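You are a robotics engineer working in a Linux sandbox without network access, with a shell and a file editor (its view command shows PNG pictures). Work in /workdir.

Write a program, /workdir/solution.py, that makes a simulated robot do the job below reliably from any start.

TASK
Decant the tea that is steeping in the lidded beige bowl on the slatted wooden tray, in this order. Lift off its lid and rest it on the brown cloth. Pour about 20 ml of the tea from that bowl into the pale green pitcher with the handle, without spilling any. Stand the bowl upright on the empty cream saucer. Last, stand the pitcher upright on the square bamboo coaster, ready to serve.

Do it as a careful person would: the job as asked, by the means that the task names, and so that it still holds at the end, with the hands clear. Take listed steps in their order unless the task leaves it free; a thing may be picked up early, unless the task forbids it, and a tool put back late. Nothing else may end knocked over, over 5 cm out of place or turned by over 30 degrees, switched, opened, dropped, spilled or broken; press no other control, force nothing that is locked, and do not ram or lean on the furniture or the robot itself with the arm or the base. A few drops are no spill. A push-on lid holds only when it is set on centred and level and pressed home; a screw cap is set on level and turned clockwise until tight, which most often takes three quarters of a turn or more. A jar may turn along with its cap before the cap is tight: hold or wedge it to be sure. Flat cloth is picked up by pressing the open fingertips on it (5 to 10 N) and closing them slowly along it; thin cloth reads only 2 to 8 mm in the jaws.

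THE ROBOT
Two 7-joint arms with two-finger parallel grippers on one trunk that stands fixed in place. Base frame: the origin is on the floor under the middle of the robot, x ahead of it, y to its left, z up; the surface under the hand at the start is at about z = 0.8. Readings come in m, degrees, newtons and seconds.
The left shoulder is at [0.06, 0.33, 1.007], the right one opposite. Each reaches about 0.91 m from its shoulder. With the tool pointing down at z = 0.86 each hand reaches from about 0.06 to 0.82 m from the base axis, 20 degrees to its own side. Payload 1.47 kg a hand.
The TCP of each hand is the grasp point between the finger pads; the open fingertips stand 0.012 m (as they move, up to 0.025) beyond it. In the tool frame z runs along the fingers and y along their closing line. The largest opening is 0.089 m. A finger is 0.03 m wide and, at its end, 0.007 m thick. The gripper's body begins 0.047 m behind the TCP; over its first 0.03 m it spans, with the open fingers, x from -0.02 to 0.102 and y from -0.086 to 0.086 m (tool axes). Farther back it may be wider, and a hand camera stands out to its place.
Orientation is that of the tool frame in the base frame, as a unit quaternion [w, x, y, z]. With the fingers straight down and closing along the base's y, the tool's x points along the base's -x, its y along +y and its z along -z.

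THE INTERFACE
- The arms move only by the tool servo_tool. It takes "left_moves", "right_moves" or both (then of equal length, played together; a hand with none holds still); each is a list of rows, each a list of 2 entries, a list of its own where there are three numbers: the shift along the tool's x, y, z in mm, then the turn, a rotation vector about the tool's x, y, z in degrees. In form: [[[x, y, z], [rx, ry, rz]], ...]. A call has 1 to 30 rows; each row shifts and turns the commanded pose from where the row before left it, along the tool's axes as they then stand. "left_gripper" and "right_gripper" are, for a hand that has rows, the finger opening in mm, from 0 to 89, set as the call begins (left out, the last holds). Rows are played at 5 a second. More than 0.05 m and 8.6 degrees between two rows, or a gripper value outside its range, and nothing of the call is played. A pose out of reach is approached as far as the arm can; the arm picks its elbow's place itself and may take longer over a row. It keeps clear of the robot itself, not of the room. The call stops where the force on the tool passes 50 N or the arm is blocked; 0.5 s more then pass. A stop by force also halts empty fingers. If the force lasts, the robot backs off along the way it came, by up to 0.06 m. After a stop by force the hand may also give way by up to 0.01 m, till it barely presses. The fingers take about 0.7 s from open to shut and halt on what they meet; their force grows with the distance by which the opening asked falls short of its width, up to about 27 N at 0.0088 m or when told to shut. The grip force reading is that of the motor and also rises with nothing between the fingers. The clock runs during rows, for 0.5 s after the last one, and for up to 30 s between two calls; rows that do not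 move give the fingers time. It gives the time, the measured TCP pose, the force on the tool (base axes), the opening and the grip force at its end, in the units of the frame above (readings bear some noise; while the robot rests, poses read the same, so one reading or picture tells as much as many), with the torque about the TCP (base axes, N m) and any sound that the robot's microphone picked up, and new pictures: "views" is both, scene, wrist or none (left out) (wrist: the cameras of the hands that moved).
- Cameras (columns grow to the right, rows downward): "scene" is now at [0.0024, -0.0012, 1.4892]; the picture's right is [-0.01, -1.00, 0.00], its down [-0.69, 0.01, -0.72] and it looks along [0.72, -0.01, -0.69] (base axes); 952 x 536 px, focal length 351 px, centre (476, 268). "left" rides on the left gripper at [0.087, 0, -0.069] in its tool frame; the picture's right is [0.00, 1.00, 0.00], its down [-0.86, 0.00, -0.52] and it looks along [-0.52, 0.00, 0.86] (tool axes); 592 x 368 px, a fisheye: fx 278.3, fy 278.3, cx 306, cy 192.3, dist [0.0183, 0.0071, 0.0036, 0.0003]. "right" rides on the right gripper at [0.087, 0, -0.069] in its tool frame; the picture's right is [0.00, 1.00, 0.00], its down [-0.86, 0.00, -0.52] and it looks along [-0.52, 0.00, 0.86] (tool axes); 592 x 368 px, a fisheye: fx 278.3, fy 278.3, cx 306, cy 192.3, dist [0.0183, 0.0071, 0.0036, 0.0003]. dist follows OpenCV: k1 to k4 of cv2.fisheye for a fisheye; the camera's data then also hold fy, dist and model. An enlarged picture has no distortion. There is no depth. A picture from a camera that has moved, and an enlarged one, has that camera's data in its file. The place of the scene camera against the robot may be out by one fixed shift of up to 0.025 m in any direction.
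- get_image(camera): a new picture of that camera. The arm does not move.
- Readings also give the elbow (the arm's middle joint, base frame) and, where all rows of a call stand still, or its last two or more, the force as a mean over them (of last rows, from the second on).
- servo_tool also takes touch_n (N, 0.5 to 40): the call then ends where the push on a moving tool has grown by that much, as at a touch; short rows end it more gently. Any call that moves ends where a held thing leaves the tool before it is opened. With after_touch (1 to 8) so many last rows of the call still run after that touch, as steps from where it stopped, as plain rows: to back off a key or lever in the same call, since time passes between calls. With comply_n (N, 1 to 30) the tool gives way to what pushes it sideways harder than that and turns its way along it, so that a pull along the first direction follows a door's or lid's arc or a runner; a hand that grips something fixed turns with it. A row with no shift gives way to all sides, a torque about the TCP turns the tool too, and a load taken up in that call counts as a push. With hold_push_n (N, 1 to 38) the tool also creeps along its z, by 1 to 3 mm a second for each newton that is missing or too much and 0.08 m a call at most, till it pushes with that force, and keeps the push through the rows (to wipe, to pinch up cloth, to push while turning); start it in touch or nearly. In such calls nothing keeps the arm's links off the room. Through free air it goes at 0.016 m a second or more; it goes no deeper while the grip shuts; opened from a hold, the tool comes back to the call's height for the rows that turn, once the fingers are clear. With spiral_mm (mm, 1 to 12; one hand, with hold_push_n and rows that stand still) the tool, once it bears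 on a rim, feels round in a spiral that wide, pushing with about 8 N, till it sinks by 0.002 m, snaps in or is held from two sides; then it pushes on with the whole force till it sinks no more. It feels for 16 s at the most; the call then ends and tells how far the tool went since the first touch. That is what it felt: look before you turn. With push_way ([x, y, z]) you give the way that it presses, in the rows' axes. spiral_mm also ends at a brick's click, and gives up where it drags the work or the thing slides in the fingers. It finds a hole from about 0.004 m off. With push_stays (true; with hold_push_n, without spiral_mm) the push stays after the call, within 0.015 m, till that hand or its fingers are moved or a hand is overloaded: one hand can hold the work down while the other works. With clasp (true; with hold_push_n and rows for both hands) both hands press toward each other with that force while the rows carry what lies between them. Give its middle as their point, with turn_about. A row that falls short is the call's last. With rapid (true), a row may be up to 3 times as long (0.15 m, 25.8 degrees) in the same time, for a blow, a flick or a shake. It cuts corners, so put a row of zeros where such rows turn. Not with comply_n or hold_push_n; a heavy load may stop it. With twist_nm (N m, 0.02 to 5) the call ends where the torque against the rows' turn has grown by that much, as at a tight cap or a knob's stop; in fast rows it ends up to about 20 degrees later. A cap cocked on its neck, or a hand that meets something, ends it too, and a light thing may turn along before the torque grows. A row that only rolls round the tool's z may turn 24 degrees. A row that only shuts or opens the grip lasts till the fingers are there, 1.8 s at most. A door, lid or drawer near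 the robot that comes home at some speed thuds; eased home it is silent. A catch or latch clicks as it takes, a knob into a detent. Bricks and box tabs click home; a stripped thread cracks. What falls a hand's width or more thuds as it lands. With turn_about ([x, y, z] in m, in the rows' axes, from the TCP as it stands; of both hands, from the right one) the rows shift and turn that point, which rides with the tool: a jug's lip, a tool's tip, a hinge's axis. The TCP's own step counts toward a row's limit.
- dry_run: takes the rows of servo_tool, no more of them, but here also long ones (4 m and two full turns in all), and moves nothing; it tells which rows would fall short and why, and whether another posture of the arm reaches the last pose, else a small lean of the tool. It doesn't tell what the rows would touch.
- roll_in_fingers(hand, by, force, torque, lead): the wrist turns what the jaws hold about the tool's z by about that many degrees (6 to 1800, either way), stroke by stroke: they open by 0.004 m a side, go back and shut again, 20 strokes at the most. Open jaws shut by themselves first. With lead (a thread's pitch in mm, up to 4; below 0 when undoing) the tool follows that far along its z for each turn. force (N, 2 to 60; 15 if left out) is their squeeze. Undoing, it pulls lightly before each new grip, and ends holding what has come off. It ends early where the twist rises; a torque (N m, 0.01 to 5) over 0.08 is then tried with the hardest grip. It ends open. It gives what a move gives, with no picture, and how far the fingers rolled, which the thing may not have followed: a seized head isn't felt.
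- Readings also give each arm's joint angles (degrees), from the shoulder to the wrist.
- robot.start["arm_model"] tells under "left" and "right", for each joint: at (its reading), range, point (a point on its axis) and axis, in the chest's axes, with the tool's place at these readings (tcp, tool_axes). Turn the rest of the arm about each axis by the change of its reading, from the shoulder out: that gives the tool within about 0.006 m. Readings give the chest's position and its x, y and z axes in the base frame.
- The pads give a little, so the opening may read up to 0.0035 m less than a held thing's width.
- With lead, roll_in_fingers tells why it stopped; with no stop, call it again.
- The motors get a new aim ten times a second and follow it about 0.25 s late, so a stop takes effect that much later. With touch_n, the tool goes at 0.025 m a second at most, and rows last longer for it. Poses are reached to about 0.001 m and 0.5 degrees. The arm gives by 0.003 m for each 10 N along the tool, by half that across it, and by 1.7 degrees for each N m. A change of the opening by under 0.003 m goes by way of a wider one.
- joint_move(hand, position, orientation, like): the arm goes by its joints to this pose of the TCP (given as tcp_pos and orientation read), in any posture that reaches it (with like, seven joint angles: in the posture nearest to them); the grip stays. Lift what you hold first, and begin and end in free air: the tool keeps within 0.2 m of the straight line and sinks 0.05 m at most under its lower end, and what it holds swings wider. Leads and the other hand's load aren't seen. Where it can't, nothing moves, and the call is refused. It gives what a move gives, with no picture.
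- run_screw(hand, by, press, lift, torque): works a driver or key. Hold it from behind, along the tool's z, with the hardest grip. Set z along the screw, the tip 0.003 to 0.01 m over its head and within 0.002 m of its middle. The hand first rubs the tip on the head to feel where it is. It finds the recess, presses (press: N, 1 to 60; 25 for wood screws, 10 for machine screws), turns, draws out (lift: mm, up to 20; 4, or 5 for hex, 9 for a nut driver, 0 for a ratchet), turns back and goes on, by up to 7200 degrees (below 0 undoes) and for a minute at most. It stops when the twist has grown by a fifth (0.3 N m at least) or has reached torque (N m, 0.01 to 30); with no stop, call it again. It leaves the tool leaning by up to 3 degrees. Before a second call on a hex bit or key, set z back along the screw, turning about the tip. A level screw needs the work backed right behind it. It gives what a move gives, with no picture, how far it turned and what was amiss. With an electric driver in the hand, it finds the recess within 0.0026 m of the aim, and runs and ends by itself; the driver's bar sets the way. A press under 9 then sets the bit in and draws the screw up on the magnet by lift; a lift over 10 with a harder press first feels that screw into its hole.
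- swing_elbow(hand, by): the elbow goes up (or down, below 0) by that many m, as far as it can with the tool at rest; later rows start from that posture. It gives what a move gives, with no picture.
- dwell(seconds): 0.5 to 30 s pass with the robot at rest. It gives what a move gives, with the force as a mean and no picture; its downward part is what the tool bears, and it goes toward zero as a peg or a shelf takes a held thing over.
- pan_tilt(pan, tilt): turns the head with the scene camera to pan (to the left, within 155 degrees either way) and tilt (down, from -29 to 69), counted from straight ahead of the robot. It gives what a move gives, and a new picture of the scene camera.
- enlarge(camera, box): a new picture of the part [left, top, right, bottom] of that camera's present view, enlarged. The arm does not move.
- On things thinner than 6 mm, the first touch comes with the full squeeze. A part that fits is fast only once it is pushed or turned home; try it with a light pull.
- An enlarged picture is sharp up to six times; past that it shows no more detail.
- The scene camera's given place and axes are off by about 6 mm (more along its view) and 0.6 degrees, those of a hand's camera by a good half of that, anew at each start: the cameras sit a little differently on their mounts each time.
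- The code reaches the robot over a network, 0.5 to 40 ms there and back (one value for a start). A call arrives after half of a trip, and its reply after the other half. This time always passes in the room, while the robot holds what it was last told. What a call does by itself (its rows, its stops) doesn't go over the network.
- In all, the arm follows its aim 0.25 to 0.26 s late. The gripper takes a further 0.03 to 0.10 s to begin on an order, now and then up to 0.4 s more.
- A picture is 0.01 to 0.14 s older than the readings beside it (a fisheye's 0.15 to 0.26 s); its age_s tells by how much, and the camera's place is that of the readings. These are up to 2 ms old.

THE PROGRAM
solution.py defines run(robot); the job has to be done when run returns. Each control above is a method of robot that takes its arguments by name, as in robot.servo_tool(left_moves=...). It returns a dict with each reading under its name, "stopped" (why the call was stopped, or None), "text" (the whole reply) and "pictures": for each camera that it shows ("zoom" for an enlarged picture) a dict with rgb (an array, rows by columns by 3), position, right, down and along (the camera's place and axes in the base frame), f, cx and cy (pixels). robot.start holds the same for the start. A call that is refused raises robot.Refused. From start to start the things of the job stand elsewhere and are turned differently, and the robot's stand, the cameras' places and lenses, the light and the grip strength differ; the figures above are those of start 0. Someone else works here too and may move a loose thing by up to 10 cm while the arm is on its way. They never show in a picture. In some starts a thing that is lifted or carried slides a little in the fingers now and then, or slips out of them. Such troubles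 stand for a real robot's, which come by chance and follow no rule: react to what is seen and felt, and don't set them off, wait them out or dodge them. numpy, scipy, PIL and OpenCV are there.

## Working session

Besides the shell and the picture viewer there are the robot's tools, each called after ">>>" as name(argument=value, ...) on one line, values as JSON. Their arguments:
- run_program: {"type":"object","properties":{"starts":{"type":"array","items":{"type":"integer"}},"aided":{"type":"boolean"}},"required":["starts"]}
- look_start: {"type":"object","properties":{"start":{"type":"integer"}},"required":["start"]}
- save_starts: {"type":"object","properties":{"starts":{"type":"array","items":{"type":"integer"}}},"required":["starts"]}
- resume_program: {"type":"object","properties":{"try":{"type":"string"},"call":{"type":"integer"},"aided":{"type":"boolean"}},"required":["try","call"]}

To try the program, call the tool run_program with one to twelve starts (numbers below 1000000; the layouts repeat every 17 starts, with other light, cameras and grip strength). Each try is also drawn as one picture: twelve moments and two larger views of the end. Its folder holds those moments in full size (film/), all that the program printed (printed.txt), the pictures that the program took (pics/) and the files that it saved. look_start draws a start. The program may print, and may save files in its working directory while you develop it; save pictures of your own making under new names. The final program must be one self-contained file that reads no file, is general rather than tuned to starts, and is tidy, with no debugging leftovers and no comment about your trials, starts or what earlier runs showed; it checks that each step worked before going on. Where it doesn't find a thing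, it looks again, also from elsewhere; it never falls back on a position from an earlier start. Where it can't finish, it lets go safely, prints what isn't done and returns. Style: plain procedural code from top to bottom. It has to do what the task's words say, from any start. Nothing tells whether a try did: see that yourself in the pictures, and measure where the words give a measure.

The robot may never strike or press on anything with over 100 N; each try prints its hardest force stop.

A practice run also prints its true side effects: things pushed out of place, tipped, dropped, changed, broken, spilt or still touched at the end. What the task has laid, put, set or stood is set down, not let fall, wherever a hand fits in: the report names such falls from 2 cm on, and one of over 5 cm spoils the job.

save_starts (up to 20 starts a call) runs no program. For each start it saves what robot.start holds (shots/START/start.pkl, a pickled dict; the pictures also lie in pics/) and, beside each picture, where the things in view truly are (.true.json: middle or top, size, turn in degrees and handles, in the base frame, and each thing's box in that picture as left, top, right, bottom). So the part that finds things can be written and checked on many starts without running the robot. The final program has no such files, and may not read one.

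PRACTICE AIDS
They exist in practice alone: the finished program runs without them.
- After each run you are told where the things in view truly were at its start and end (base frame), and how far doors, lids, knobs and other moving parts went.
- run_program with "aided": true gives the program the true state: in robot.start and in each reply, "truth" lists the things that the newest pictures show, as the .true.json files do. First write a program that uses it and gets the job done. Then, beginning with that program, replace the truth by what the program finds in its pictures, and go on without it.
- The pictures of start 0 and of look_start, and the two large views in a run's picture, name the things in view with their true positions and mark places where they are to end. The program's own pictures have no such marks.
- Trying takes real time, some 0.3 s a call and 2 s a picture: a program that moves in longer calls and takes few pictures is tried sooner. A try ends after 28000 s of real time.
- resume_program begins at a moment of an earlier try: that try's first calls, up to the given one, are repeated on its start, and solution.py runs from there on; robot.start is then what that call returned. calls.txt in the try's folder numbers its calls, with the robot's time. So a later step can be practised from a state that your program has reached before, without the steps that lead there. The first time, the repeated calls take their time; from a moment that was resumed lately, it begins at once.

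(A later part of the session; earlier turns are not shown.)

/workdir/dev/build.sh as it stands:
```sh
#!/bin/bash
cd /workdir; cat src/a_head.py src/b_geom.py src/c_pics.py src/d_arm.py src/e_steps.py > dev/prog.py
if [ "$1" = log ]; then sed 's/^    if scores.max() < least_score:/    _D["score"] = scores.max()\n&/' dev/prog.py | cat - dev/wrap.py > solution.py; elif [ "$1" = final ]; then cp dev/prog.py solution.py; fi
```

View /workdir/dev/m.png

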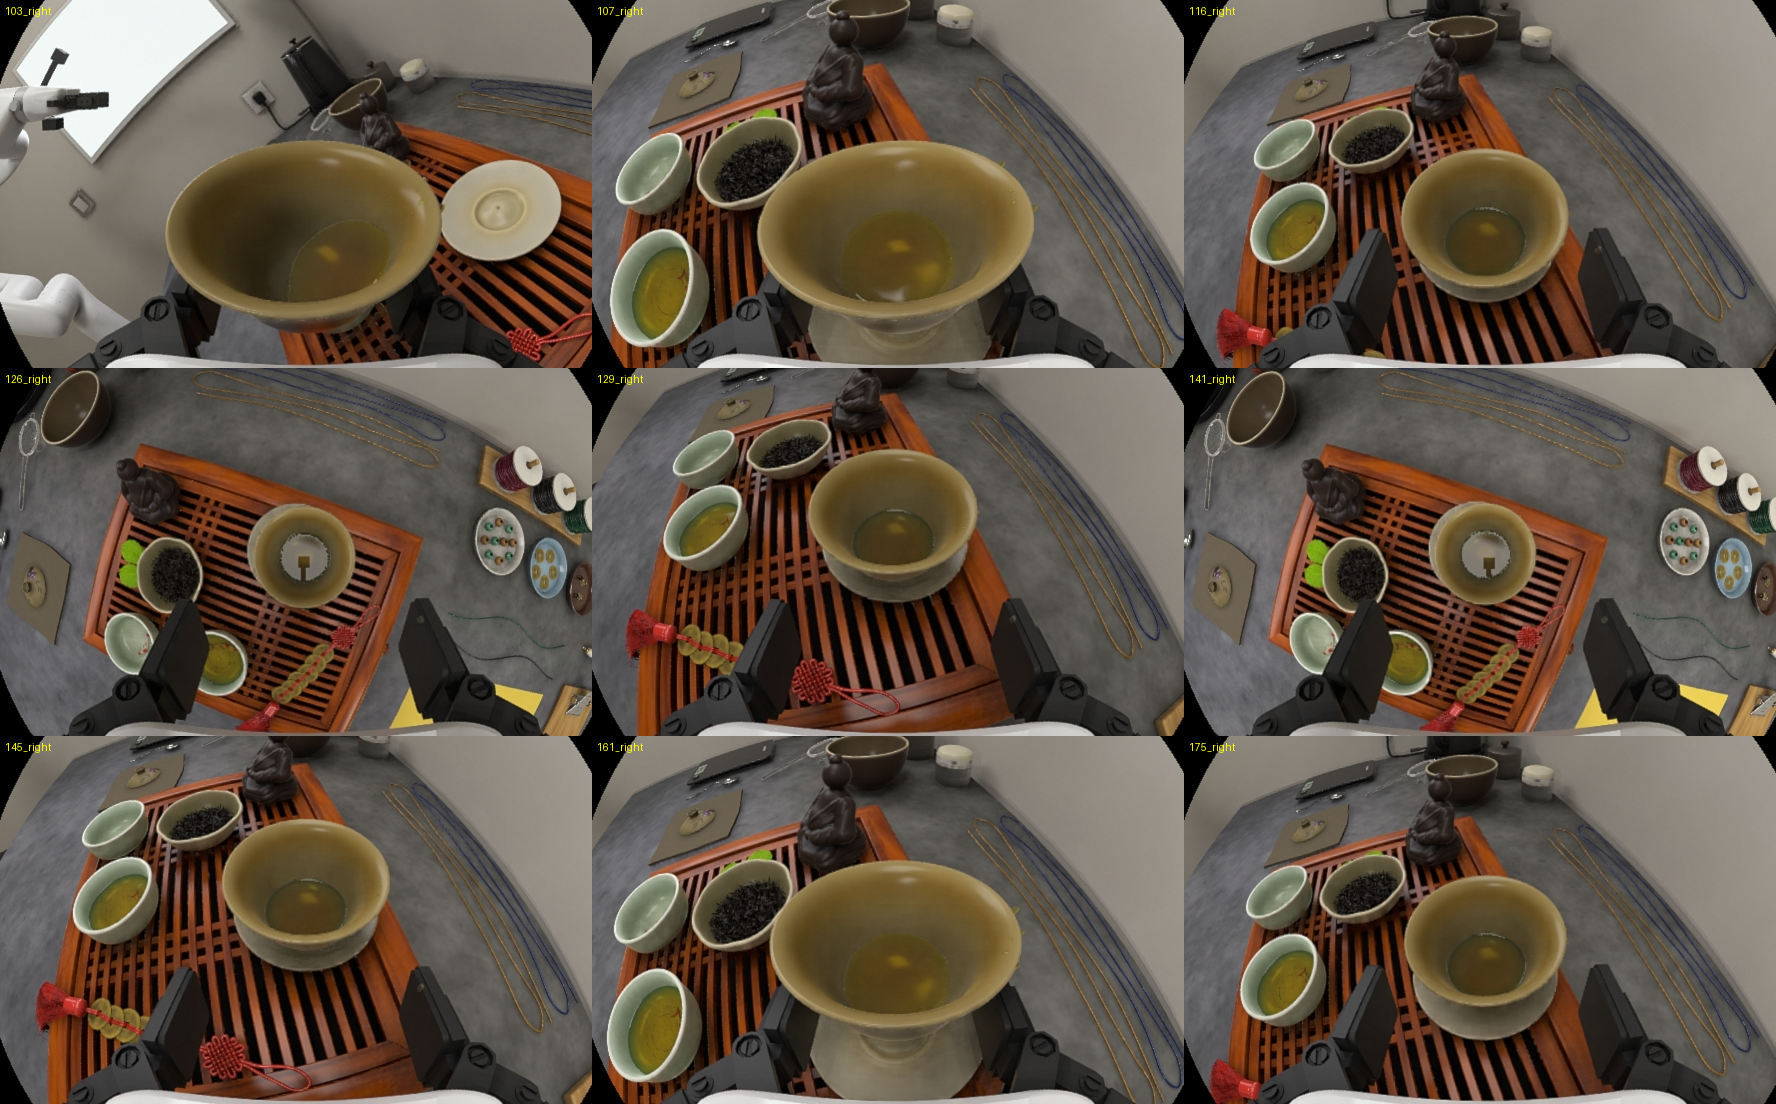

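```bash
cd /workdir; cp solution.py dev/final_051.py; dev/build.sh log; cat dev/lg.sh; cat dev/pours.py; cat dev/ev.py
```

```text
#!/bin/bash
# lg.sh run t0 t1 : compact log
awk -v a=$2 -v b=$3 '$1>=a && $1<=b' /workdir/runs/$1/log.txt | grep -v -E "OTHER|  picture|SLID|STOP" | uniq | sed -E 's/\] \[[-0-9., ]{35,}\] \[[-0-9., ]*\]/]/; s/stopped in row ([0-9]+) \(right hand\): (.{25}).*/stop \1 \2/; s/\.0([],])/\1/g' | awk '{ if ($2=="held") printf " | %s", substr($0, index($0,"[")); else printf "\n%s", $0 }' | cut -c1-170; echo
import sys,glob,re
for d in sorted(sum([glob.glob(g) for g in sys.argv[1:]],[])):
    try: L=open(d+'/log.txt').read().splitlines()
    except: continue
    out=[];mx=None;tt=None
    for l in L:
        m=re.search(r'follow True .* tilt ([\d.]+) side ([-\d.]+)',l)
        if m and float(m[1])>40 and (mx is None or float(m[1])>mx[0]): mx=(float(m[1]),float(m[2]))
        m=re.search(r'held bowl \[.*\] (\d+)',l)
        if m and int(m[1])>40: tt=max(tt or 0,int(m[1]))
        m=re.search(r'   tea ([\d.]+)',l)
        if m:
            out.append(('%.1f/%s>'%(mx[0],tt) if mx else '')+m[1]); mx=None; tt=None
    print(d[5:],' '.join(out))
import glob,re
for d in sorted(glob.glob('runs/0[2-9]*')):
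    try: L=open(d+'/log.txt').read().splitlines()
    except: continue
    t0=None; w0=None; name=None; out=[]
    for l in L:
        m=re.match(r'([\d.]+) (\S+) [rl] \[.*\] ([\d.]+) ([\d.]+) +(.*)',l)
        if not m: continue
        t,wh,w,f,st=float(m[1]),m[2],float(m[3])*1000,float(m[4]),m[5]
        if 'take/set_fingers' in wh: t0,w0,name=t,w,('lid' if 'lid' in wh else 'pitcher' if 'stand_pitcher' in wh else 'bowl'); continue
        if 'set_fingers' in wh or 'travel' in wh or 'go_over' in wh: t0=None
        if t0 and (w>w0+3.5 or 'left the tool' in st): out.append('%s +%.0fs %.0f>%.0f f%.0f%s'%(name,t-t0,w0,w,f,' L' if 'left the' in st else ''))
        if t0 and w<w0: w0=w
    if out: print(d[5:],' | '.join(out[:6]))
```

>>> run_program(starts=[210,213,214,215,216,217,218,219,220], aided=true)

```text
start 210: the program ran to its end; ended at 236 s after 132 calls; force stops 0; side effects: none; picture: runs/052_start210/film.png
truly, at the start (base frame, m): gaiwan lid middle [0.674, -0.077, 0.909], turned -90.0 degrees; tea cloth middle [0.563, 0.382, 0.803]; gaiwan bowl middle [0.674, -0.077, 0.878], turned -90.0 degrees; tea pitcher middle [0.267, -0.052, 0.837], turned -176.0 degrees; gaiwan saucer middle [0.78, -0.053, 0.857], turned -6.0 degrees; bamboo coaster middle [0.272, -0.198, 0.804], turned -58.0 degrees; tea cup middle [0.61, 0.095, 0.866], turned -90.0 degrees; fifth tassel lock tip middle [0.538, -0.091, 0.84], turned to 0.0 degrees (shut -80.0, open 80.0); third tassel lock tip middle [0.536, -0.076, 0.842], turned to 0.1 degrees (shut -80.0, open 80.0); fourth tassel lock tip middle [0.539, -0.084, 0.842], turned to 0.0 degrees (shut -80.0, open 80.0); fifth tassel lock middle [0.568, -0.091, 0.857], turned to -0.1 degrees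 (shut -80.0, open 80.0); third tassel lock middle [0.568, -0.082, 0.858], turned to -0.1 degrees (shut -80.0, open 80.0); second tassel lock tip middle [0.537, -0.069, 0.843], turned to 0.1 degrees (shut -80.0, open 80.0); second tassel lock middle [0.569, -0.078, 0.858], turned to -0.1 degrees (shut -80.0, open 80.0); first tassel lock tip middle [0.535, -0.061, 0.841], turned to 1.1 degrees (shut -80.0, open 80.0); first tassel lock middle [0.569, -0.073, 0.857], turned to -0.1 degrees (shut -80.0, open 80.0)
truly, at the end (base frame, m): gaiwan lid middle [0.562, 0.383, 0.816], turned -179.0 degrees; tea cloth middle [0.563, 0.382, 0.803]; gaiwan bowl middle [0.781, -0.057, 0.882], turned -94.0 degrees; tea pitcher middle [0.265, -0.188, 0.841], turned 129.0 degrees; gaiwan saucer middle [0.78, -0.053, 0.857], turned -7.0 degrees; bamboo coaster middle [0.272, -0.198, 0.804], turned -58.0 degrees; yellow paper sheet middle [0.585, -0.42, 0.8]; burgundy satin cord middle [0.592, -0.428, 0.802]
truly, parts that move: fifth tassel lock tip turns from -80 (shut) to 80 (open) degrees: 0 at the start, 0 to 0 on the way, -0 at the end; third tassel lock tip turns from -80 (shut) to 80 (open) degrees: 0.1 at the start, 0.1 to 0.3 on the way, 0.3 at the end; fourth tassel lock tip turns from -80 (shut) to 80 (open) degrees: 0 at the start, -0.1 to 0 on the way, -0.1 at the end; fifth tassel lock turns from -80 (shut) to 80 (open) degrees: -0.1 at the start, -0.6 to -0.1 on the way, -0.6 at the end; third tassel lock turns from -80 (shut) to 80 (open) degrees: -0.1 at the start, -0.6 to -0.1 on the way, -0.6 at the end; second tassel lock tip turns from -80 (shut) to 80 (open) degrees: 0.1 at the start, 0.1 to 0.3 on the way, 0.3 at the end; second tassel lock turns from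 -80 (shut) to 80 (open) degrees: -0.1 at the start, -0.6 to -0.1 on the way, -0.6 at the end; first tassel lock tip turns from -80 (shut) to 80 (open) degrees: 1.1 at the start, 1.1 to 1.5 on the way, 1.5 at the end
54 STOP rest_lid/sight stopped in row 9 (left hand): the held thing left the tool; the commanded pose is now the measured one
54 SLID lid [-16.0, 0.0, 25.0] [-3.0, 18.0, 97.0] 35
54 rest_lid: the lid is not in the fingers
164 Poured 22 ml.
236 The tea is decanted and ready to serve.

start 213: the program ran to its end; ended at 218 s after 123 calls; force stops 0; side effects: none; picture: runs/052_start213/film.png
truly, at the start (base frame, m): gaiwan lid middle [0.724, -0.226, 0.909], turned -90.0 degrees; tea cloth middle [0.613, 0.232, 0.803]; gaiwan bowl middle [0.724, -0.226, 0.878], turned -90.0 degrees; tea pitcher middle [0.424, -0.274, 0.837], turned 88.0 degrees; gaiwan saucer middle [0.806, -0.202, 0.857], turned -90.0 degrees; bamboo coaster middle [0.421, -0.574, 0.804], turned -130.0 degrees; tea cup middle [0.66, -0.055, 0.866], turned -90.0 degrees; first tassel lock tip middle [0.585, -0.211, 0.841], turned to 1.1 degrees (shut -80.0, open 80.0); second tassel lock tip middle [0.587, -0.219, 0.843], turned to 0.1 degrees (shut -80.0, open 80.0); third tassel lock tip middle [0.586, -0.226, 0.842], turned to 0.1 degrees (shut -80.0, open 80.0); fourth tassel lock tip middle [0.589, -0.233, 0.842], turned to 0.0 degrees (shut -80.0, open 80.0); fifth tassel lock tip middle [0.588, -0.241, 0.84], turned to 0.0 degrees (shut -80.0, open 80.0); tea cup middle [0.685, -0.161, 0.866], turned -90.0 degrees
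truly, at the end (base frame, m): gaiwan lid middle [0.614, 0.236, 0.816], turned -53.0 degrees; tea cloth middle [0.613, 0.232, 0.803]; gaiwan bowl middle [0.809, -0.202, 0.882], turned -102.0 degrees; tea pitcher middle [0.428, -0.559, 0.841], turned 67.0 degrees; gaiwan saucer middle [0.807, -0.203, 0.857], turned -91.0 degrees; bamboo coaster middle [0.421, -0.574, 0.804], turned -131.0 degrees; fifth tassel lock middle [0.618, -0.241, 0.857], turned to -0.5 degrees (shut -80.0, open 80.0); fourth tassel lock middle [0.618, -0.237, 0.858], turned to -0.6 degrees (shut -80.0, open 80.0); tea scale tare button middle [0.552, 0.465, 0.819], slid to -0.0 (shut 0.0, open 0.002); third tassel lock middle [0.618, -0.232, 0.858], turned to -0.5 degrees (shut -80.0, open 80.0); second tassel lock middle [0.619, -0.227, 0.858], turned to -0.5 degrees (shut -80.0, open 80.0); fifth tassel lock tip middle [0.588, -0.241, 0.841], turned to -0.0 degrees (shut -80.0, open 80.0); fourth tassel lock tip middle [0.588, -0.233, 0.842], turned to -0.0 degrees (shut -80.0, open 80.0); first tassel lock middle [0.619, -0.223, 0.857], turned to -0.5 degrees (shut -80.0, open 80.0); third tassel lock tip middle [0.586, -0.226, 0.842], turned to 0.3 degrees (shut -80.0, open 80.0); tassel middle [0.645, -0.239, 0.858], turned to 0.3 degrees (shut -70.0, open 70.0)
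truly, parts that move: first tassel lock tip turns from -80 (shut) to 80 (open) degrees: 1.1 at the start, 1.1 to 1.4 on the way, 1.4 at the end; second tassel lock tip turns from -80 (shut) to 80 (open) degrees: 0.1 at the start, 0.1 to 0.2 on the way, 0.2 at the end; third tassel lock tip turns from -80 (shut) to 80 (open) degrees: 0.1 at the start, 0.1 to 0.3 on the way, 0.3 at the end; fourth tassel lock tip turns from -80 (shut) to 80 (open) degrees: 0 at the start, 0 to 0 on the way, -0 at the end; fifth tassel lock tip turns from -80 (shut) to 80 (open) degrees: 0 at the start, 0 to 0 on the way, -0 at the end; tea scale tare button slides from 0 (shut) to 2 (open) mm: -0 at the start, -0 to -0 on the way, -0 at the end; third tassel lock turns from -80 (shut) to 80 (open) degrees: -0.1 at the start, -0.5 to -0.1 on the way, -0.5 at the end; second tassel lock turns from -80 (shut) to 80 (open) degrees: -0.1 at the start, -0.5 to -0.1 on the way, -0.5 at the end
146 Poured 20 ml.
218 The tea is decanted and ready to serve.

start 214: the program ran to its end; ended at 190 s after 106 calls; force stops 0; side effects: none; picture: runs/052_start214/film.png
truly, at the start (base frame, m): gaiwan lid middle [0.674, -0.227, 0.909], turned -90.0 degrees; tea cloth middle [0.563, 0.232, 0.803]; gaiwan bowl middle [0.674, -0.227, 0.878], turned -90.0 degrees; tea pitcher middle [0.392, 0.028, 0.837], turned -98.0 degrees; gaiwan saucer middle [0.756, -0.203, 0.857], turned -90.0 degrees; bamboo coaster middle [0.472, -0.278, 0.804], turned 43.0 degrees; third tassel lock tip middle [0.536, -0.226, 0.842], turned to 0.1 degrees (shut -80.0, open 80.0); second tassel lock tip middle [0.537, -0.219, 0.843], turned to 0.1 degrees (shut -80.0, open 80.0); first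 tassel lock tip middle [0.535, -0.211, 0.841], turned to 1.1 degrees (shut -80.0, open 80.0); fourth tassel lock tip middle [0.538, -0.234, 0.842], turned to 0.0 degrees (shut -80.0, open 80.0); fifth tassel lock tip middle [0.538, -0.241, 0.84], turned to 0.0 degrees (shut -80.0, open 80.0); third tassel lock middle [0.568, -0.232, 0.858], turned to -0.1 degrees (shut -80.0, open 80.0); second tassel lock middle [0.569, -0.228, 0.858], turned to -0.1 degrees (shut -80.0, open 80.0); fourth tassel lock middle [0.568, -0.237, 0.858], turned to -0.1 degrees (shut -80.0, open 80.0); first tassel lock middle [0.569, -0.223, 0.857], turned to -0.1 degrees (shut -80.0, open 80.0); fifth tassel lock middle [0.568, -0.241, 0.857], turned to -0.1 degrees (shut -80.0, open 80.0)
truly, at the end (base frame, m): gaiwan lid middle [0.563, 0.234, 0.816], turned -52.0 degrees; tea cloth middle [0.563, 0.232, 0.803]; gaiwan bowl middle [0.758, -0.203, 0.882], turned -101.0 degrees; tea pitcher middle [0.472, -0.292, 0.841], turned -86.0 degrees; gaiwan saucer middle [0.757, -0.203, 0.857], turned -91.0 degrees; bamboo coaster middle [0.472, -0.278, 0.804], turned 43.0 degrees; fifth tassel lock middle [0.568, -0.241, 0.857], turned to -0.5 degrees (shut -80.0, open 80.0); fourth tassel lock middle [0.568, -0.237, 0.858], turned to -0.5 degrees (shut -80.0, open 80.0); third tassel lock middle [0.568, -0.232, 0.858], turned to -0.5 degrees (shut -80.0, open 80.0); second tassel lock middle [0.569, -0.228, 0.858], turned to -0.5 degrees (shut -80.0, open 80.0); tassel middle [0.595, -0.239, 0.858], turned to 0.3 degrees (shut -70.0, open 70.0); first tassel lock middle [0.569, -0.223, 0.857], turned to -0.4 degrees (shut -80.0, open 80.0); fifth tassel lock tip middle [0.538, -0.241,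 0.841], turned to -0.0 degrees (shut -80.0, open 80.0); fourth tassel lock tip middle [0.538, -0.234, 0.842], turned to -0.0 degrees (shut -80.0, open 80.0); tea scale tare button middle [0.502, 0.465, 0.819], slid to -0.0 (shut 0.0, open 0.002); third tassel lock tip middle [0.536, -0.226, 0.842], turned to 0.2 degrees (shut -80.0, open 80.0)
truly, parts that move: third tassel lock tip turns from -80 (shut) to 80 (open) degrees: 0.1 at the start, 0.1 to 0.2 on the way, 0.2 at the end; second tassel lock tip turns from -80 (shut) to 80 (open) degrees: 0.1 at the start, 0.1 to 0.2 on the way, 0.2 at the end; first tassel lock tip turns from -80 (shut) to 80 (open) degrees: 1.1 at the start, 1.1 to 1.3 on the way, 1.3 at the end; fourth tassel lock tip turns from -80 (shut) to 80 (open) degrees: 0 at the start, 0 to 0 on the way, -0 at the end; fifth tassel lock tip turns from -80 (shut) to 80 (open) degrees: 0 at the start, 0 to 0 on the way, -0 at the end; third tassel lock turns from -80 (shut) to 80 (open) degrees: -0.1 at the start, -0.5 to -0.1 on the way, -0.5 at the end; second tassel lock turns from -80 (shut) to 80 (open) degrees: -0.1 at the start, -0.5 to -0.1 on the way, -0.5 at the end; fourth tassel lock turns from -80 (shut) to 80 (open) degrees: -0.1 at the start, -0.5 to -0.1 on the way, -0.5 at the end
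117 Poured 19 ml.
190 The tea is decanted and ready to serve.

start 215: the program ran to its end; ended at 180 s after 104 calls; force stops 0; side effects: none; picture: runs/052_start215/film.png
truly, at the start (base frame, m): gaiwan lid middle [0.674, -0.177, 0.909], turned -90.0 degrees; tea cloth middle [0.563, 0.282, 0.803]; gaiwan bowl middle [0.674, -0.177, 0.878], turned -90.0 degrees; tea pitcher middle [0.444, -0.098, 0.837], turned 175.0 degrees; gaiwan saucer middle [0.756, -0.153, 0.857], turned -90.0 degrees; bamboo coaster middle [0.326, -0.238, 0.804], turned 73.0 degrees; fifth tassel lock tip middle [0.538, -0.191, 0.84], turned to 0.0 degrees (shut -80.0, open 80.0); fourth tassel lock tip middle [0.538, -0.184, 0.842], turned to 0.0 degrees (shut -80.0, open 80.0); third tassel lock tip middle [0.536, -0.176, 0.842], turned to 0.1 degrees (shut -80.0, open 80.0); fifth tassel lock middle [0.568, -0.191, 0.857], turned to -0.1 degrees (shut -80.0, open 80.0); fourth tassel lock middle [0.568, -0.187, 0.858], turned to -0.1 degrees (shut -80.0, open 80.0); second tassel lock tip middle [0.537, -0.169, 0.843], turned to 0.1 degrees (shut -80.0, open 80.0); third tassel lock middle [0.568, -0.182, 0.858], turned to -0.1 degrees (shut -80.0, open 80.0); second tassel lock middle [0.569, -0.178, 0.858], turned to -0.1 degrees (shut -80.0, open 80.0); first tassel lock tip middle [0.535, -0.161, 0.841], turned to 1.1 degrees (shut -80.0, open 80.0); first tassel lock middle [0.569, -0.173, 0.857], turned to -0.1 degrees (shut -80.0, open 80.0)
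truly, at the end (base frame, m): gaiwan lid middle [0.562, 0.285, 0.816], turned -53.0 degrees; tea cloth middle [0.563, 0.282, 0.803]; gaiwan bowl middle [0.754, -0.152, 0.882], turned -96.0 degrees; tea pitcher middle [0.322, -0.235, 0.841], turned 127.0 degrees; gaiwan saucer middle [0.755, -0.152, 0.857], turned -90.0 degrees; bamboo coaster middle [0.326, -0.238, 0.804], turned 73.0 degrees; fifth tassel lock middle [0.568, -0.191, 0.857], turned to -0.2 degrees (shut -80.0, open 80.0); fourth tassel lock middle [0.568, -0.187, 0.858], turned to -0.3 degrees (shut -80.0, open 80.0); third tassel lock middle [0.568, -0.182, 0.858], turned to -0.3 degrees (shut -80.0, open 80.0); tea scale tare button middle [0.502, 0.515, 0.819], slid to -0.0 (shut 0.0, open 0.002); second tassel lock middle [0.569, -0.178, 0.858], turned to -0.3 degrees (shut -80.0, open 80.0); tassel middle [0.595, -0.189, 0.858], turned to 0.1 degrees (shut -70.0, open 70.0); first tassel lock middle [0.569, -0.173, 0.857], turned to -0.2 degrees (shut -80.0, open 80.0); fifth tassel lock tip middle [0.538, -0.191, 0.841], turned to -0.0 degrees (shut -80.0, open 80.0); fourth tassel lock tip middle [0.538, -0.184, 0.842], turned to -0.0 degrees (shut -80.0, open 80.0); tea spoon middle [0.56, 0.43, 0.807], turned -4.0 degrees
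truly, parts that move: fifth tassel lock tip turns from -80 (shut) to 80 (open) degrees: 0 at the start, 0 to 0 on the way, -0 at the end; fourth tassel lock tip turns from -80 (shut) to 80 (open) degrees: 0 at the start, 0 to 0 on the way, -0 at the end; third tassel lock tip turns from -80 (shut) to 80 (open) degrees: 0.1 at the start, 0.1 to 0.2 on the way, 0.2 at the end; fifth tassel lock turns from -80 (shut) to 80 (open) degrees: -0.1 at the start, -0.2 to -0.1 on the way, -0.2 at the end; fourth tassel lock turns from -80 (shut) to 80 (open) degrees: -0.1 at the start, -0.3 to -0.1 on the way, -0.3 at the end; second tassel lock tip turns from -80 (shut) to 80 (open) degrees: 0.1 at the start, 0.1 to 0.2 on the way, 0.2 at the end; third tassel lock turns from -80 (shut) to 80 (open) degrees: -0.1 at the start, -0.3 to -0.1 on the way, -0.3 at the end; second tassel lock turns from -80 (shut) to 80 (open) degrees: -0.1 at the start, -0.3 to -0.1 on the way, -0.3 at the end
112 Poured 20 ml.
160 SLID pitcher [-15.0, 1.0, -2.0] [-8.0, 3.0, 12.0] 6
180 The tea is decanted and ready to serve.

start 216: the program ran to its end; ended at 221 s after 125 calls; force stops 0; side effects: none; picture: runs/052_start216/film.png
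truly, at the start (base frame, m): gaiwan lid middle [0.674, -0.227, 0.909], turned -90.0 degrees; tea cloth middle [0.563, 0.232, 0.803]; gaiwan bowl middle [0.674, -0.227, 0.878], turned -90.0 degrees; tea pitcher middle [0.315, 0.162, 0.837], turned -42.0 degrees; gaiwan saucer middle [0.756, -0.203, 0.857], turned -90.0 degrees; bamboo coaster middle [0.441, -0.324, 0.804], turned 161.0 degrees; first tassel lock tip middle [0.535, -0.211, 0.841], turned to 1.1 degrees (shut -80.0, open 80.0); third tassel lock tip middle [0.536, -0.226, 0.842], turned to 0.1 degrees (shut -80.0, open 80.0); second tassel lock tip middle [0.537, -0.219, 0.843], turned to 0.1 degrees (shut -80.0, open 80.0); fourth tassel lock tip middle [0.538, -0.234, 0.842], turned to 0.0 degrees (shut -80.0, open 80.0); fifth tassel lock tip middle [0.538, -0.241, 0.84], turned to 0.0 degrees (shut -80.0, open 80.0); third tassel lock middle [0.568, -0.232, 0.858], turned to -0.1 degrees (shut -80.0, open 80.0); second tassel lock middle [0.569, -0.228, 0.858], turned to -0.1 degrees (shut -80.0, open 80.0); fourth tassel lock middle [0.568, -0.237, 0.858], turned to -0.1 degrees (shut -80.0, open 80.0); first tassel lock middle [0.569, -0.223, 0.857], turned to -0.1 degrees (shut -80.0, open 80.0); fifth tassel lock middle [0.568, -0.241, 0.857], turned to -0.1 degrees (shut -80.0, open 80.0)
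truly, at the end (base frame, m): gaiwan lid middle [0.563, 0.235, 0.816], turned -51.0 degrees; tea cloth middle [0.563, 0.232, 0.803]; gaiwan bowl middle [0.758, -0.203, 0.882], turned -101.0 degrees; tea pitcher middle [0.444, -0.339, 0.841], turned -85.0 degrees; gaiwan saucer middle [0.757, -0.204, 0.857], turned -92.0 degrees; bamboo coaster middle [0.441, -0.324, 0.804], turned 161.0 degrees; fifth tassel lock middle [0.568, -0.241, 0.857], turned to -0.4 degrees (shut -80.0, open 80.0); fourth tassel lock middle [0.568, -0.237, 0.858], turned to -0.5 degrees (shut -80.0, open 80.0); third tassel lock middle [0.568, -0.232, 0.858], turned to -0.5 degrees (shut -80.0, open 80.0); second tassel lock middle [0.569, -0.228, 0.858], turned to -0.4 degrees (shut -80.0, open 80.0); tassel middle [0.595, -0.239, 0.858], turned to 0.2 degrees (shut -70.0, open 70.0); first tassel lock middle [0.569, -0.223, 0.857], turned to -0.4 degrees (shut -80.0, open 80.0); fifth tassel lock tip middle [0.538, -0.241, 0.841], turned to -0.0 degrees (shut -80.0, open 80.0); fourth tassel lock tip middle [0.538, -0.234, 0.842], turned to -0.0 degrees (shut -80.0, open 80.0); tea scale tare button middle [0.502, 0.465, 0.819], slid to -0.0 (shut 0.0, open 0.002); third tassel lock tip middle [0.536, -0.226, 0.842], turned to 0.2 degrees (shut -80.0, open 80.0)
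truly, parts that move: first tassel lock tip turns from -80 (shut) to 80 (open) degrees: 1.1 at the start, 1.1 to 1.3 on the way, 1.3 at the end; third tassel lock tip turns from -80 (shut) to 80 (open) degrees: 0.1 at the start, 0.1 to 0.2 on the way, 0.2 at the end; second tassel lock tip turns from -80 (shut) to 80 (open) degrees: 0.1 at the start, 0.1 to 0.2 on the way, 0.2 at the end; fourth tassel lock tip turns from -80 (shut) to 80 (open) degrees: 0 at the start, 0 to 0 on the way, -0 at the end; fifth tassel lock tip turns from -80 (shut) to 80 (open) degrees: 0 at the start, 0 to 0 on the way, -0 at the end; third tassel lock turns from -80 (shut) to 80 (open) degrees: -0.1 at the start, -0.5 to -0.1 on the way, -0.5 at the end; second tassel lock turns from -80 (shut) to 80 (open) degrees: -0.1 at the start, -0.4 to -0.1 on the way, -0.4 at the end; fourth tassel lock turns from -80 (shut) to 80 (open) degrees: -0.1 at the start, -0.5 to -0.1 on the way, -0.5 at the end
146 Poured 21 ml.
221 The tea is decanted and ready to serve.

start 217: the program ran to its end; ended at 236 s after 135 calls; force stops 0; side effects: none; picture: runs/052_start217/film.png
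truly, at the start (base frame, m): gaiwan lid middle [0.674, -0.127, 0.909], turned -90.0 degrees; tea cloth middle [0.563, 0.332, 0.803]; gaiwan bowl middle [0.674, -0.127, 0.878], turned -90.0 degrees; tea pitcher middle [0.332, -0.075, 0.837], turned 67.0 degrees; gaiwan saucer middle [0.756, -0.103, 0.857], turned -90.0 degrees; bamboo coaster middle [0.295, -0.279, 0.804], turned 92.0 degrees; fifth tassel lock tip middle [0.538, -0.141, 0.84], turned to 0.0 degrees (shut -80.0, open 80.0); third tassel lock tip middle [0.536, -0.126, 0.842], turned to 0.1 degrees (shut -80.0, open 80.0); fourth tassel lock tip middle [0.539, -0.134, 0.842], turned to 0.0 degrees (shut -80.0, open 80.0); second tassel lock tip middle [0.537, -0.119, 0.843], turned to 0.1 degrees (shut -80.0, open 80.0); fifth tassel lock middle [0.568, -0.141, 0.857], turned to -0.1 degrees (shut -80.0, open 80.0); first tassel lock tip middle [0.535, -0.111, 0.841], turned to 1.1 degrees (shut -80.0, open 80.0); fourth tassel lock middle [0.568, -0.137, 0.858], turned to -0.1 degrees (shut -80.0, open 80.0); third tassel lock middle [0.568, -0.132, 0.858], turned to -0.1 degrees (shut -80.0, open 80.0); first tassel lock middle [0.569, -0.123, 0.857], turned to -0.1 degrees (shut -80.0, open 80.0); tea cup middle [0.61, 0.045, 0.866], turned -90.0 degrees
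truly, at the end (base frame, m): gaiwan lid middle [0.563, 0.332, 0.816], turned -87.0 degrees; tea cloth middle [0.563, 0.332, 0.803]; gaiwan bowl middle [0.755, -0.102, 0.882], turned -92.0 degrees; tea pitcher middle [0.294, -0.264, 0.841], turned 99.0 degrees; gaiwan saucer middle [0.756, -0.103, 0.857], turned -89.0 degrees; bamboo coaster middle [0.295, -0.279, 0.804], turned 92.0 degrees; filigree pendant middle [0.542, -0.476, 0.801], turned -52.0 degrees; tea spoon middle [0.56, 0.48, 0.807], turned -4.0 degrees; tea scale tare button middle [0.502, 0.565, 0.819], slid to -0.0 (shut 0.0, open 0.002); yellow paper sheet middle [0.585, -0.47, 0.8]; fifth tassel lock middle [0.568, -0.141, 0.857], turned to -0.5 degrees (shut -80.0, open 80.0); fourth tassel lock middle [0.568, -0.137, 0.858], turned to -0.6 degrees (shut -80.0, open 80.0); burgundy satin cord middle [0.592, -0.478, 0.802]; third tassel lock middle [0.568, -0.132, 0.858], turned to -0.6 degrees (shut -80.0, open 80.0)
truly, parts that move: fifth tassel lock tip turns from -80 (shut) to 80 (open) degrees: 0 at the start, 0 to 0 on the way, -0 at the end; third tassel lock tip turns from -80 (shut) to 80 (open) degrees: 0.1 at the start, 0.1 to 0.3 on the way, 0.3 at the end; fourth tassel lock tip turns from -80 (shut) to 80 (open) degrees: 0 at the start, 0 to 0 on the way, -0 at the end; second tassel lock tip turns from -80 (shut) to 80 (open) degrees: 0.1 at the start, 0.1 to 0.2 on the way, 0.2 at the end; fifth tassel lock turns from -80 (shut) to 80 (open) degrees: -0.1 at the start, -0.5 to -0.1 on the way, -0.5 at the end; first tassel lock tip turns from -80 (shut) to 80 (open) degrees: 1.1 at the start, 1.1 to 1.4 on the way, 1.4 at the end; fourth tassel lock turns from -80 (shut) to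 80 (open) degrees: -0.1 at the start, -0.6 to -0.1 on the way, -0.6 at the end; third tassel lock turns from -80 (shut) to 80 (open) degrees: -0.1 at the start, -0.6 to -0.1 on the way, -0.6 at the end
165 Poured 24 ml.
236 The tea is decanted and ready to serve.

start 218: the program ran to its end; ended at 189 s after 102 calls; force stops 0; side effects: none; picture: runs/052_start218/film.png
truly, at the start (base frame, m): gaiwan lid middle [0.674, -0.227, 0.909], turned -90.0 degrees; tea cloth middle [0.563, 0.232, 0.803]; gaiwan bowl middle [0.674, -0.227, 0.878], turned -90.0 degrees; tea pitcher middle [0.379, -0.041, 0.837], turned -88.0 degrees; gaiwan saucer middle [0.756, -0.203, 0.857], turned -90.0 degrees; bamboo coaster middle [0.337, -0.251, 0.804], turned -55.0 degrees; tea cup middle [0.61, -0.055, 0.866], turned -90.0 degrees; third tassel lock tip middle [0.536, -0.226, 0.842], turned to 0.1 degrees (shut -80.0, open 80.0); second tassel lock tip middle [0.537, -0.219, 0.843], turned to 0.1 degrees (shut -80.0, open 80.0); first tassel lock tip middle [0.535, -0.211, 0.841], turned to 1.1 degrees (shut -80.0, open 80.0); fourth tassel lock tip middle [0.538, -0.234, 0.842], turned to 0.0 degrees (shut -80.0, open 80.0); fifth tassel lock tip middle [0.538, -0.241, 0.84], turned to 0.0 degrees (shut -80.0, open 80.0); third tassel lock middle [0.568, -0.232, 0.858], turned to -0.1 degrees (shut -80.0, open 80.0); second tassel lock middle [0.569, -0.228, 0.858], turned to -0.1 degrees (shut -80.0, open 80.0); fourth tassel lock middle [0.568, -0.237, 0.858], turned to -0.1 degrees (shut -80.0, open 80.0); first tassel lock middle [0.569, -0.223, 0.857], turned to -0.1 degrees (shut -80.0, open 80.0)
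truly, at the end (base frame, m): gaiwan lid middle [0.562, 0.232, 0.816], turned -53.0 degrees; tea cloth middle [0.563, 0.232, 0.803]; gaiwan bowl middle [0.757, -0.201, 0.882], turned -101.0 degrees; tea pitcher middle [0.338, -0.264, 0.841], turned -74.0 degrees; gaiwan saucer middle [0.756, -0.203, 0.857], turned -90.0 degrees; bamboo coaster middle [0.337, -0.251, 0.804], turned -55.0 degrees; fifth tassel lock middle [0.568, -0.241, 0.857], turned to -0.3 degrees (shut -80.0, open 80.0); fourth tassel lock middle [0.568, -0.237, 0.858], turned to -0.3 degrees (shut -80.0, open 80.0); third tassel lock middle [0.568, -0.232, 0.858], turned to -0.3 degrees (shut -80.0, open 80.0); second tassel lock middle [0.569, -0.228, 0.858], turned to -0.3 degrees (shut -80.0, open 80.0); tassel middle [0.595, -0.239, 0.858], turned to 0.2 degrees (shut -70.0, open 70.0); first tassel lock middle [0.569, -0.223, 0.857], turned to -0.3 degrees (shut -80.0, open 80.0); fifth tassel lock tip middle [0.538, -0.241, 0.841], turned to -0.0 degrees (shut -80.0, open 80.0); fourth tassel lock tip middle [0.538, -0.234, 0.842], turned to -0.0 degrees (shut -80.0, open 80.0); tea scale tare button middle [0.502, 0.465, 0.819], slid to -0.0 (shut 0.0, open 0.002); third tassel lock tip middle [0.536, -0.226, 0.842], turned to 0.2 degrees (shut -80.0, open 80.0)
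truly, parts that move: third tassel lock tip turns from -80 (shut) to 80 (open) degrees: 0.1 at the start, 0.1 to 0.2 on the way, 0.2 at the end; second tassel lock tip turns from -80 (shut) to 80 (open) degrees: 0.1 at the start, 0.1 to 0.2 on the way, 0.2 at the end; first tassel lock tip turns from -80 (shut) to 80 (open) degrees: 1.1 at the start, 1.1 to 1.2 on the way, 1.2 at the end; fourth tassel lock tip turns from -80 (shut) to 80 (open) degrees: 0 at the start, 0 to 0 on the way, -0 at the end; fifth tassel lock tip turns from -80 (shut) to 80 (open) degrees: 0 at the start, 0 to 0 on the way, -0 at the end; third tassel lock turns from -80 (shut) to 80 (open) degrees: -0.1 at the start, -0.3 to -0.1 on the way, -0.3 at the end; second tassel lock turns from -80 (shut) to 80 (open) degrees: -0.1 at the start, -0.3 to -0.1 on the way, -0.3 at the end; fourth tassel lock turns from -80 (shut) to 80 (open) degrees: -0.1 at the start, -0.3 to -0.1 on the way, -0.3 at the end
117 Poured 22 ml.
189 The tea is decanted and ready to serve.

start 219: the program ran to its end; ended at 186 s after 104 calls; force stops 0; side effects: none; picture: runs/052_start219/film.png
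truly, at the start (base frame, m): gaiwan lid middle [0.674, -0.177, 0.909], turned -90.0 degrees; tea cloth middle [0.563, 0.282, 0.803]; gaiwan bowl middle [0.674, -0.177, 0.878], turned -90.0 degrees; tea pitcher middle [0.375, 0.056, 0.837], turned 8.0 degrees; gaiwan saucer middle [0.756, -0.153, 0.857], turned -90.0 degrees; bamboo coaster middle [0.272, -0.112, 0.804], turned -155.0 degrees; tea cup middle [0.61, -0.005, 0.866], turned -90.0 degrees; third tassel lock tip middle [0.536, -0.176, 0.842], turned to 0.1 degrees (shut -80.0, open 80.0); second tassel lock tip middle [0.537, -0.169, 0.843], turned to 0.1 degrees (shut -80.0, open 80.0); fourth tassel lock tip middle [0.538, -0.184, 0.842], turned to 0.0 degrees (shut -80.0, open 80.0); fifth tassel lock tip middle [0.538, -0.191, 0.84], turned to 0.0 degrees (shut -80.0, open 80.0); first tassel lock tip middle [0.535, -0.161, 0.841], turned to 1.1 degrees (shut -80.0, open 80.0); third tassel lock middle [0.568, -0.182, 0.858], turned to -0.1 degrees (shut -80.0, open 80.0); fifth tassel lock middle [0.568, -0.191, 0.857], turned to -0.1 degrees (shut -80.0, open 80.0); second tassel lock middle [0.569, -0.178, 0.858], turned to -0.1 degrees (shut -80.0, open 80.0); first tassel lock middle [0.569, -0.173, 0.857], turned to -0.1 degrees (shut -80.0, open 80.0)
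truly, at the end (base frame, m): gaiwan lid middle [0.563, 0.282, 0.816], turned -52.0 degrees; tea cloth middle [0.563, 0.282, 0.803]; gaiwan bowl middle [0.757, -0.152, 0.882], turned -97.0 degrees; tea pitcher middle [0.286, -0.121, 0.841], turned -38.0 degrees; gaiwan saucer middle [0.757, -0.153, 0.857], turned -91.0 degrees; bamboo coaster middle [0.272, -0.112, 0.804], turned -155.0 degrees; fifth tassel lock middle [0.568, -0.191, 0.857], turned to -0.4 degrees (shut -80.0, open 80.0); fourth tassel lock middle [0.568, -0.187, 0.858], turned to -0.5 degrees (shut -80.0, open 80.0); tea scale tare button middle [0.502, 0.515, 0.819], slid to -0.0 (shut 0.0, open 0.002); third tassel lock middle [0.568, -0.182, 0.858], turned to -0.5 degrees (shut -80.0, open 80.0); second tassel lock middle [0.569, -0.178, 0.858], turned to -0.4 degrees (shut -80.0, open 80.0); tassel middle [0.595, -0.189, 0.858], turned to 0.2 degrees (shut -70.0, open 70.0); first tassel lock middle [0.569, -0.173, 0.857], turned to -0.4 degrees (shut -80.0, open 80.0); fifth tassel lock tip middle [0.538, -0.191, 0.841], turned to -0.0 degrees (shut -80.0, open 80.0); fourth tassel lock tip middle [0.538, -0.184, 0.842], turned to -0.0 degrees (shut -80.0, open 80.0); tea spoon middle [0.56, 0.43, 0.807], turned -4.0 degrees
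truly, parts that move: third tassel lock tip turns from -80 (shut) to 80 (open) degrees: 0.1 at the start, 0.1 to 0.2 on the way, 0.2 at the end; second tassel lock tip turns from -80 (shut) to 80 (open) degrees: 0.1 at the start, 0.1 to 0.2 on the way, 0.2 at the end; fourth tassel lock tip turns from -80 (shut) to 80 (open) degrees: 0 at the start, 0 to 0 on the way, -0 at the end; fifth tassel lock tip turns from -80 (shut) to 80 (open) degrees: 0 at the start, 0 to 0 on the way, -0 at the end; first tassel lock tip turns from -80 (shut) to 80 (open) degrees: 1.1 at the start, 1.1 to 1.3 on the way, 1.3 at the end; third tassel lock turns from -80 (shut) to 80 (open) degrees: -0.1 at the start, -0.5 to -0.1 on the way, -0.5 at the end; fifth tassel lock turns from -80 (shut) to 80 (open) degrees: -0.1 at the start, -0.4 to -0.1 on the way, -0.4 at the end; second tassel lock turns from -80 (shut) to 80 (open) degrees: -0.1 at the start, -0.4 to -0.1 on the way, -0.4 at the end
40 SLID lid [-16.0, 0.0, 26.0] [-20.0, 0.0, 32.0] 4
115 Poured 21 ml.
186 The tea is decanted and ready to serve.

start 220: the program ran to its end; ended at 189 s after 106 calls; force stops 0; side effects: none; picture: runs/052_start220/film.png
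truly, at the start (base frame, m): gaiwan lid middle [0.674, -0.177, 0.909], turned -90.0 degrees; tea cloth middle [0.563, 0.282, 0.803]; gaiwan bowl middle [0.674, -0.177, 0.878], turned -90.0 degrees; tea pitcher middle [0.356, 0.202, 0.837], turned -109.0 degrees; gaiwan saucer middle [0.756, -0.153, 0.857], turned -90.0 degrees; bamboo coaster middle [0.298, -0.08, 0.804], turned 23.0 degrees; tea cup middle [0.61, -0.005, 0.866], turned -90.0 degrees; yellow paper sheet middle [0.585, -0.52, 0.8]; burgundy satin cord middle [0.592, -0.528, 0.802]; green leaf middle [0.681, 0.027, 0.851], turned -90.0 degrees
truly, at the end (base frame, m): gaiwan lid middle [0.564, 0.284, 0.816], turned -53.0 degrees; tea cloth middle [0.563, 0.282, 0.803]; gaiwan bowl middle [0.756, -0.151, 0.882], turned -97.0 degrees; tea pitcher middle [0.306, -0.09, 0.841], turned -47.0 degrees; gaiwan saucer middle [0.756, -0.152, 0.857], turned -90.0 degrees; bamboo coaster middle [0.298, -0.08, 0.804], turned 23.0 degrees; fifth tassel lock middle [0.568, -0.191, 0.857], turned to -0.2 degrees (shut -80.0, open 80.0); fourth tassel lock middle [0.568, -0.187, 0.858], turned to -0.3 degrees (shut -80.0, open 80.0); third tassel lock middle [0.568, -0.182, 0.858], turned to -0.3 degrees (shut -80.0, open 80.0); tea scale tare button middle [0.502, 0.515, 0.819], slid to -0.0 (shut 0.0, open 0.002); second tassel lock middle [0.569, -0.178, 0.858], turned to -0.3 degrees (shut -80.0, open 80.0); tassel middle [0.595, -0.189, 0.858], turned to 0.1 degrees (shut -70.0, open 70.0); first tassel lock middle [0.569, -0.173, 0.857], turned to -0.2 degrees (shut -80.0, open 80.0); fifth tassel lock tip middle [0.538, -0.191, 0.841], turned to -0.0 degrees (shut -80.0, open 80.0); fourth tassel lock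 tip middle [0.538, -0.184, 0.842], turned to -0.0 degrees (shut -80.0, open 80.0); tea spoon middle [0.56, 0.43, 0.807], turned -4.0 degrees
truly, parts that move: tea scale tare button slides from 0 (shut) to 2 (open) mm: -0 at the start, -0 to -0 on the way, -0 at the end; fifth tassel lock turns from -80 (shut) to 80 (open) degrees: -0.1 at the start, -0.2 to -0.1 on the way, -0.2 at the end; fourth tassel lock turns from -80 (shut) to 80 (open) degrees: -0.1 at the start, -0.3 to -0.1 on the way, -0.3 at the end; third tassel lock turns from -80 (shut) to 80 (open) degrees: -0.1 at the start, -0.3 to -0.1 on the way, -0.3 at the end; second tassel lock turns from -80 (shut) to 80 (open) degrees: -0.1 at the start, -0.3 to -0.1 on the way, -0.3 at the end; tassel turns from -70 (shut) to 70 (open) degrees: 0 at the start, 0 to 0.1 on the way, 0.1 at the end; first tassel lock turns from -80 (shut) to 80 (open) degrees: -0.1 at the start, -0.2 to -0.1 on the way, -0.2 at the end; fifth tassel lock tip turns from -80 (shut) to 80 (open) degrees: 0 at the start, 0 to 0 on the way, -0 at the end
117 Poured 20 ml.
189 The tea is decanted and ready to serve.
```

```bash
cd /workdir; python dev/pours.py 'runs/03[5-9]*' 'runs/04[0-4]*' 'runs/052*'; grep -h "weight" runs/*/log.txt | tail -30; grep -l "weight" runs/*/log.txt
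```

```text
035_start55 35.0 51.9/53>15.0
035_start56 35.25 52.2/52>14.5
035_start61 34.5 53.1/53>13.75
035_start62 34.75 52.6/52>16.75
035_start67 35.0 31.75 31.75 51.6/51>18.0 53.1/53>13.25
035_start68 34.75 34.75
035_start69 34.75 52.5/52>14.25
035_start70 34.75 52.6/53>14.75
038_start67 33.0 53.5/54>11.5
038_start68 33.75
039_start43 34.25 52.4/53>15.25
039_start46 35.25 52.2/53>13.0
039_start54 34.0 53.3/55>12.25
039_start55 35.75 51.4/52>14.75
039_start56 35.25 51.8/53>13.5
039_start68 34.75 53.0/55>13.75
044_start60 35.0 51.4/51>18.25 53.6/53>16.0
044_start61 34.5 50.5/52>14.25
044_start62 
044_start63 34.5 52.3/52>15.0
044_start69 34.75 52.5/54>11.75
052_start210 35.0 51.8/53>13.25
052_start213 34.75 52.0/52>17.5 53.5/54>14.5
052_start214 34.5 51.7/53>15.25
052_start215 35.25 51.8/52>14.75
052_start216 34.5 52.3/52>16.75 52.9/53>13.25
052_start217 35.0 51.6/52>17.5 52.5/54>11.25
052_start218 34.75 52.4/54>12.25
052_start219 34.5 51.8/54>13.25
052_start220 35.0 50.9/52>15.25
294.2 tea 36.75 weight [-1.34, -1.37, -1.38, -1.35, -1.38, -1.34] g 138.6
500.5 tea 23.75 weight [-1.19, -1.22, -1.17, -1.18, -1.19, -1.2] g 121.5
706.0 tea 16.0 weight [-1.09, -1.08, -1.13, -1.13, -1.07, -1.1] g 112.1
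328.9 tea 37.0 weight [-1.36, -1.37, -1.38, -1.4, -1.39, -1.35, -1.36, -1.41] g 140.4
591.5 tea 28.75 weight [-1.29, -1.23, -1.29, -1.24, -1.27, -1.29, -1.22, -1.28] g 128.8
856.0 tea 20.5 weight [-1.15, -1.17, -1.18, -1.21, -1.19, -1.18, -1.19, -1.16] g 120.2
1121.8 tea None weight [-1.12, -1.07, -1.05, -1.04, -0.99, -1.04, -1.05, -1.04] g 107.0
1392.5 tea None weight [-1.01, -1.03, -1.03, -1.03, -1.03, -1.06, -1.0, -1.04] g 104.9
327.7 tea 37.0 weight [-1.37, -1.37, -1.39, -1.4, -1.39, -1.41, -1.34, -1.42] g 141.3
591.0 tea 23.0 weight [-1.19, -1.21, -1.18, -1.13, -1.22, -1.19, -1.12, -1.18] g 120.0
856.0 tea 13.75 weight [-1.14, -1.08, -1.1, -1.1, -1.1, -1.08, -1.08, -1.15] g 112.5
1126.5 tea None weight [-1.03, -1.08, -1.03, -1.01, -0.99, -1.04, -0.96, -1.0] g 103.7
runs/018_start40/log.txt
runs/019_start34/log.txt
runs/019_start35/log.txt
```

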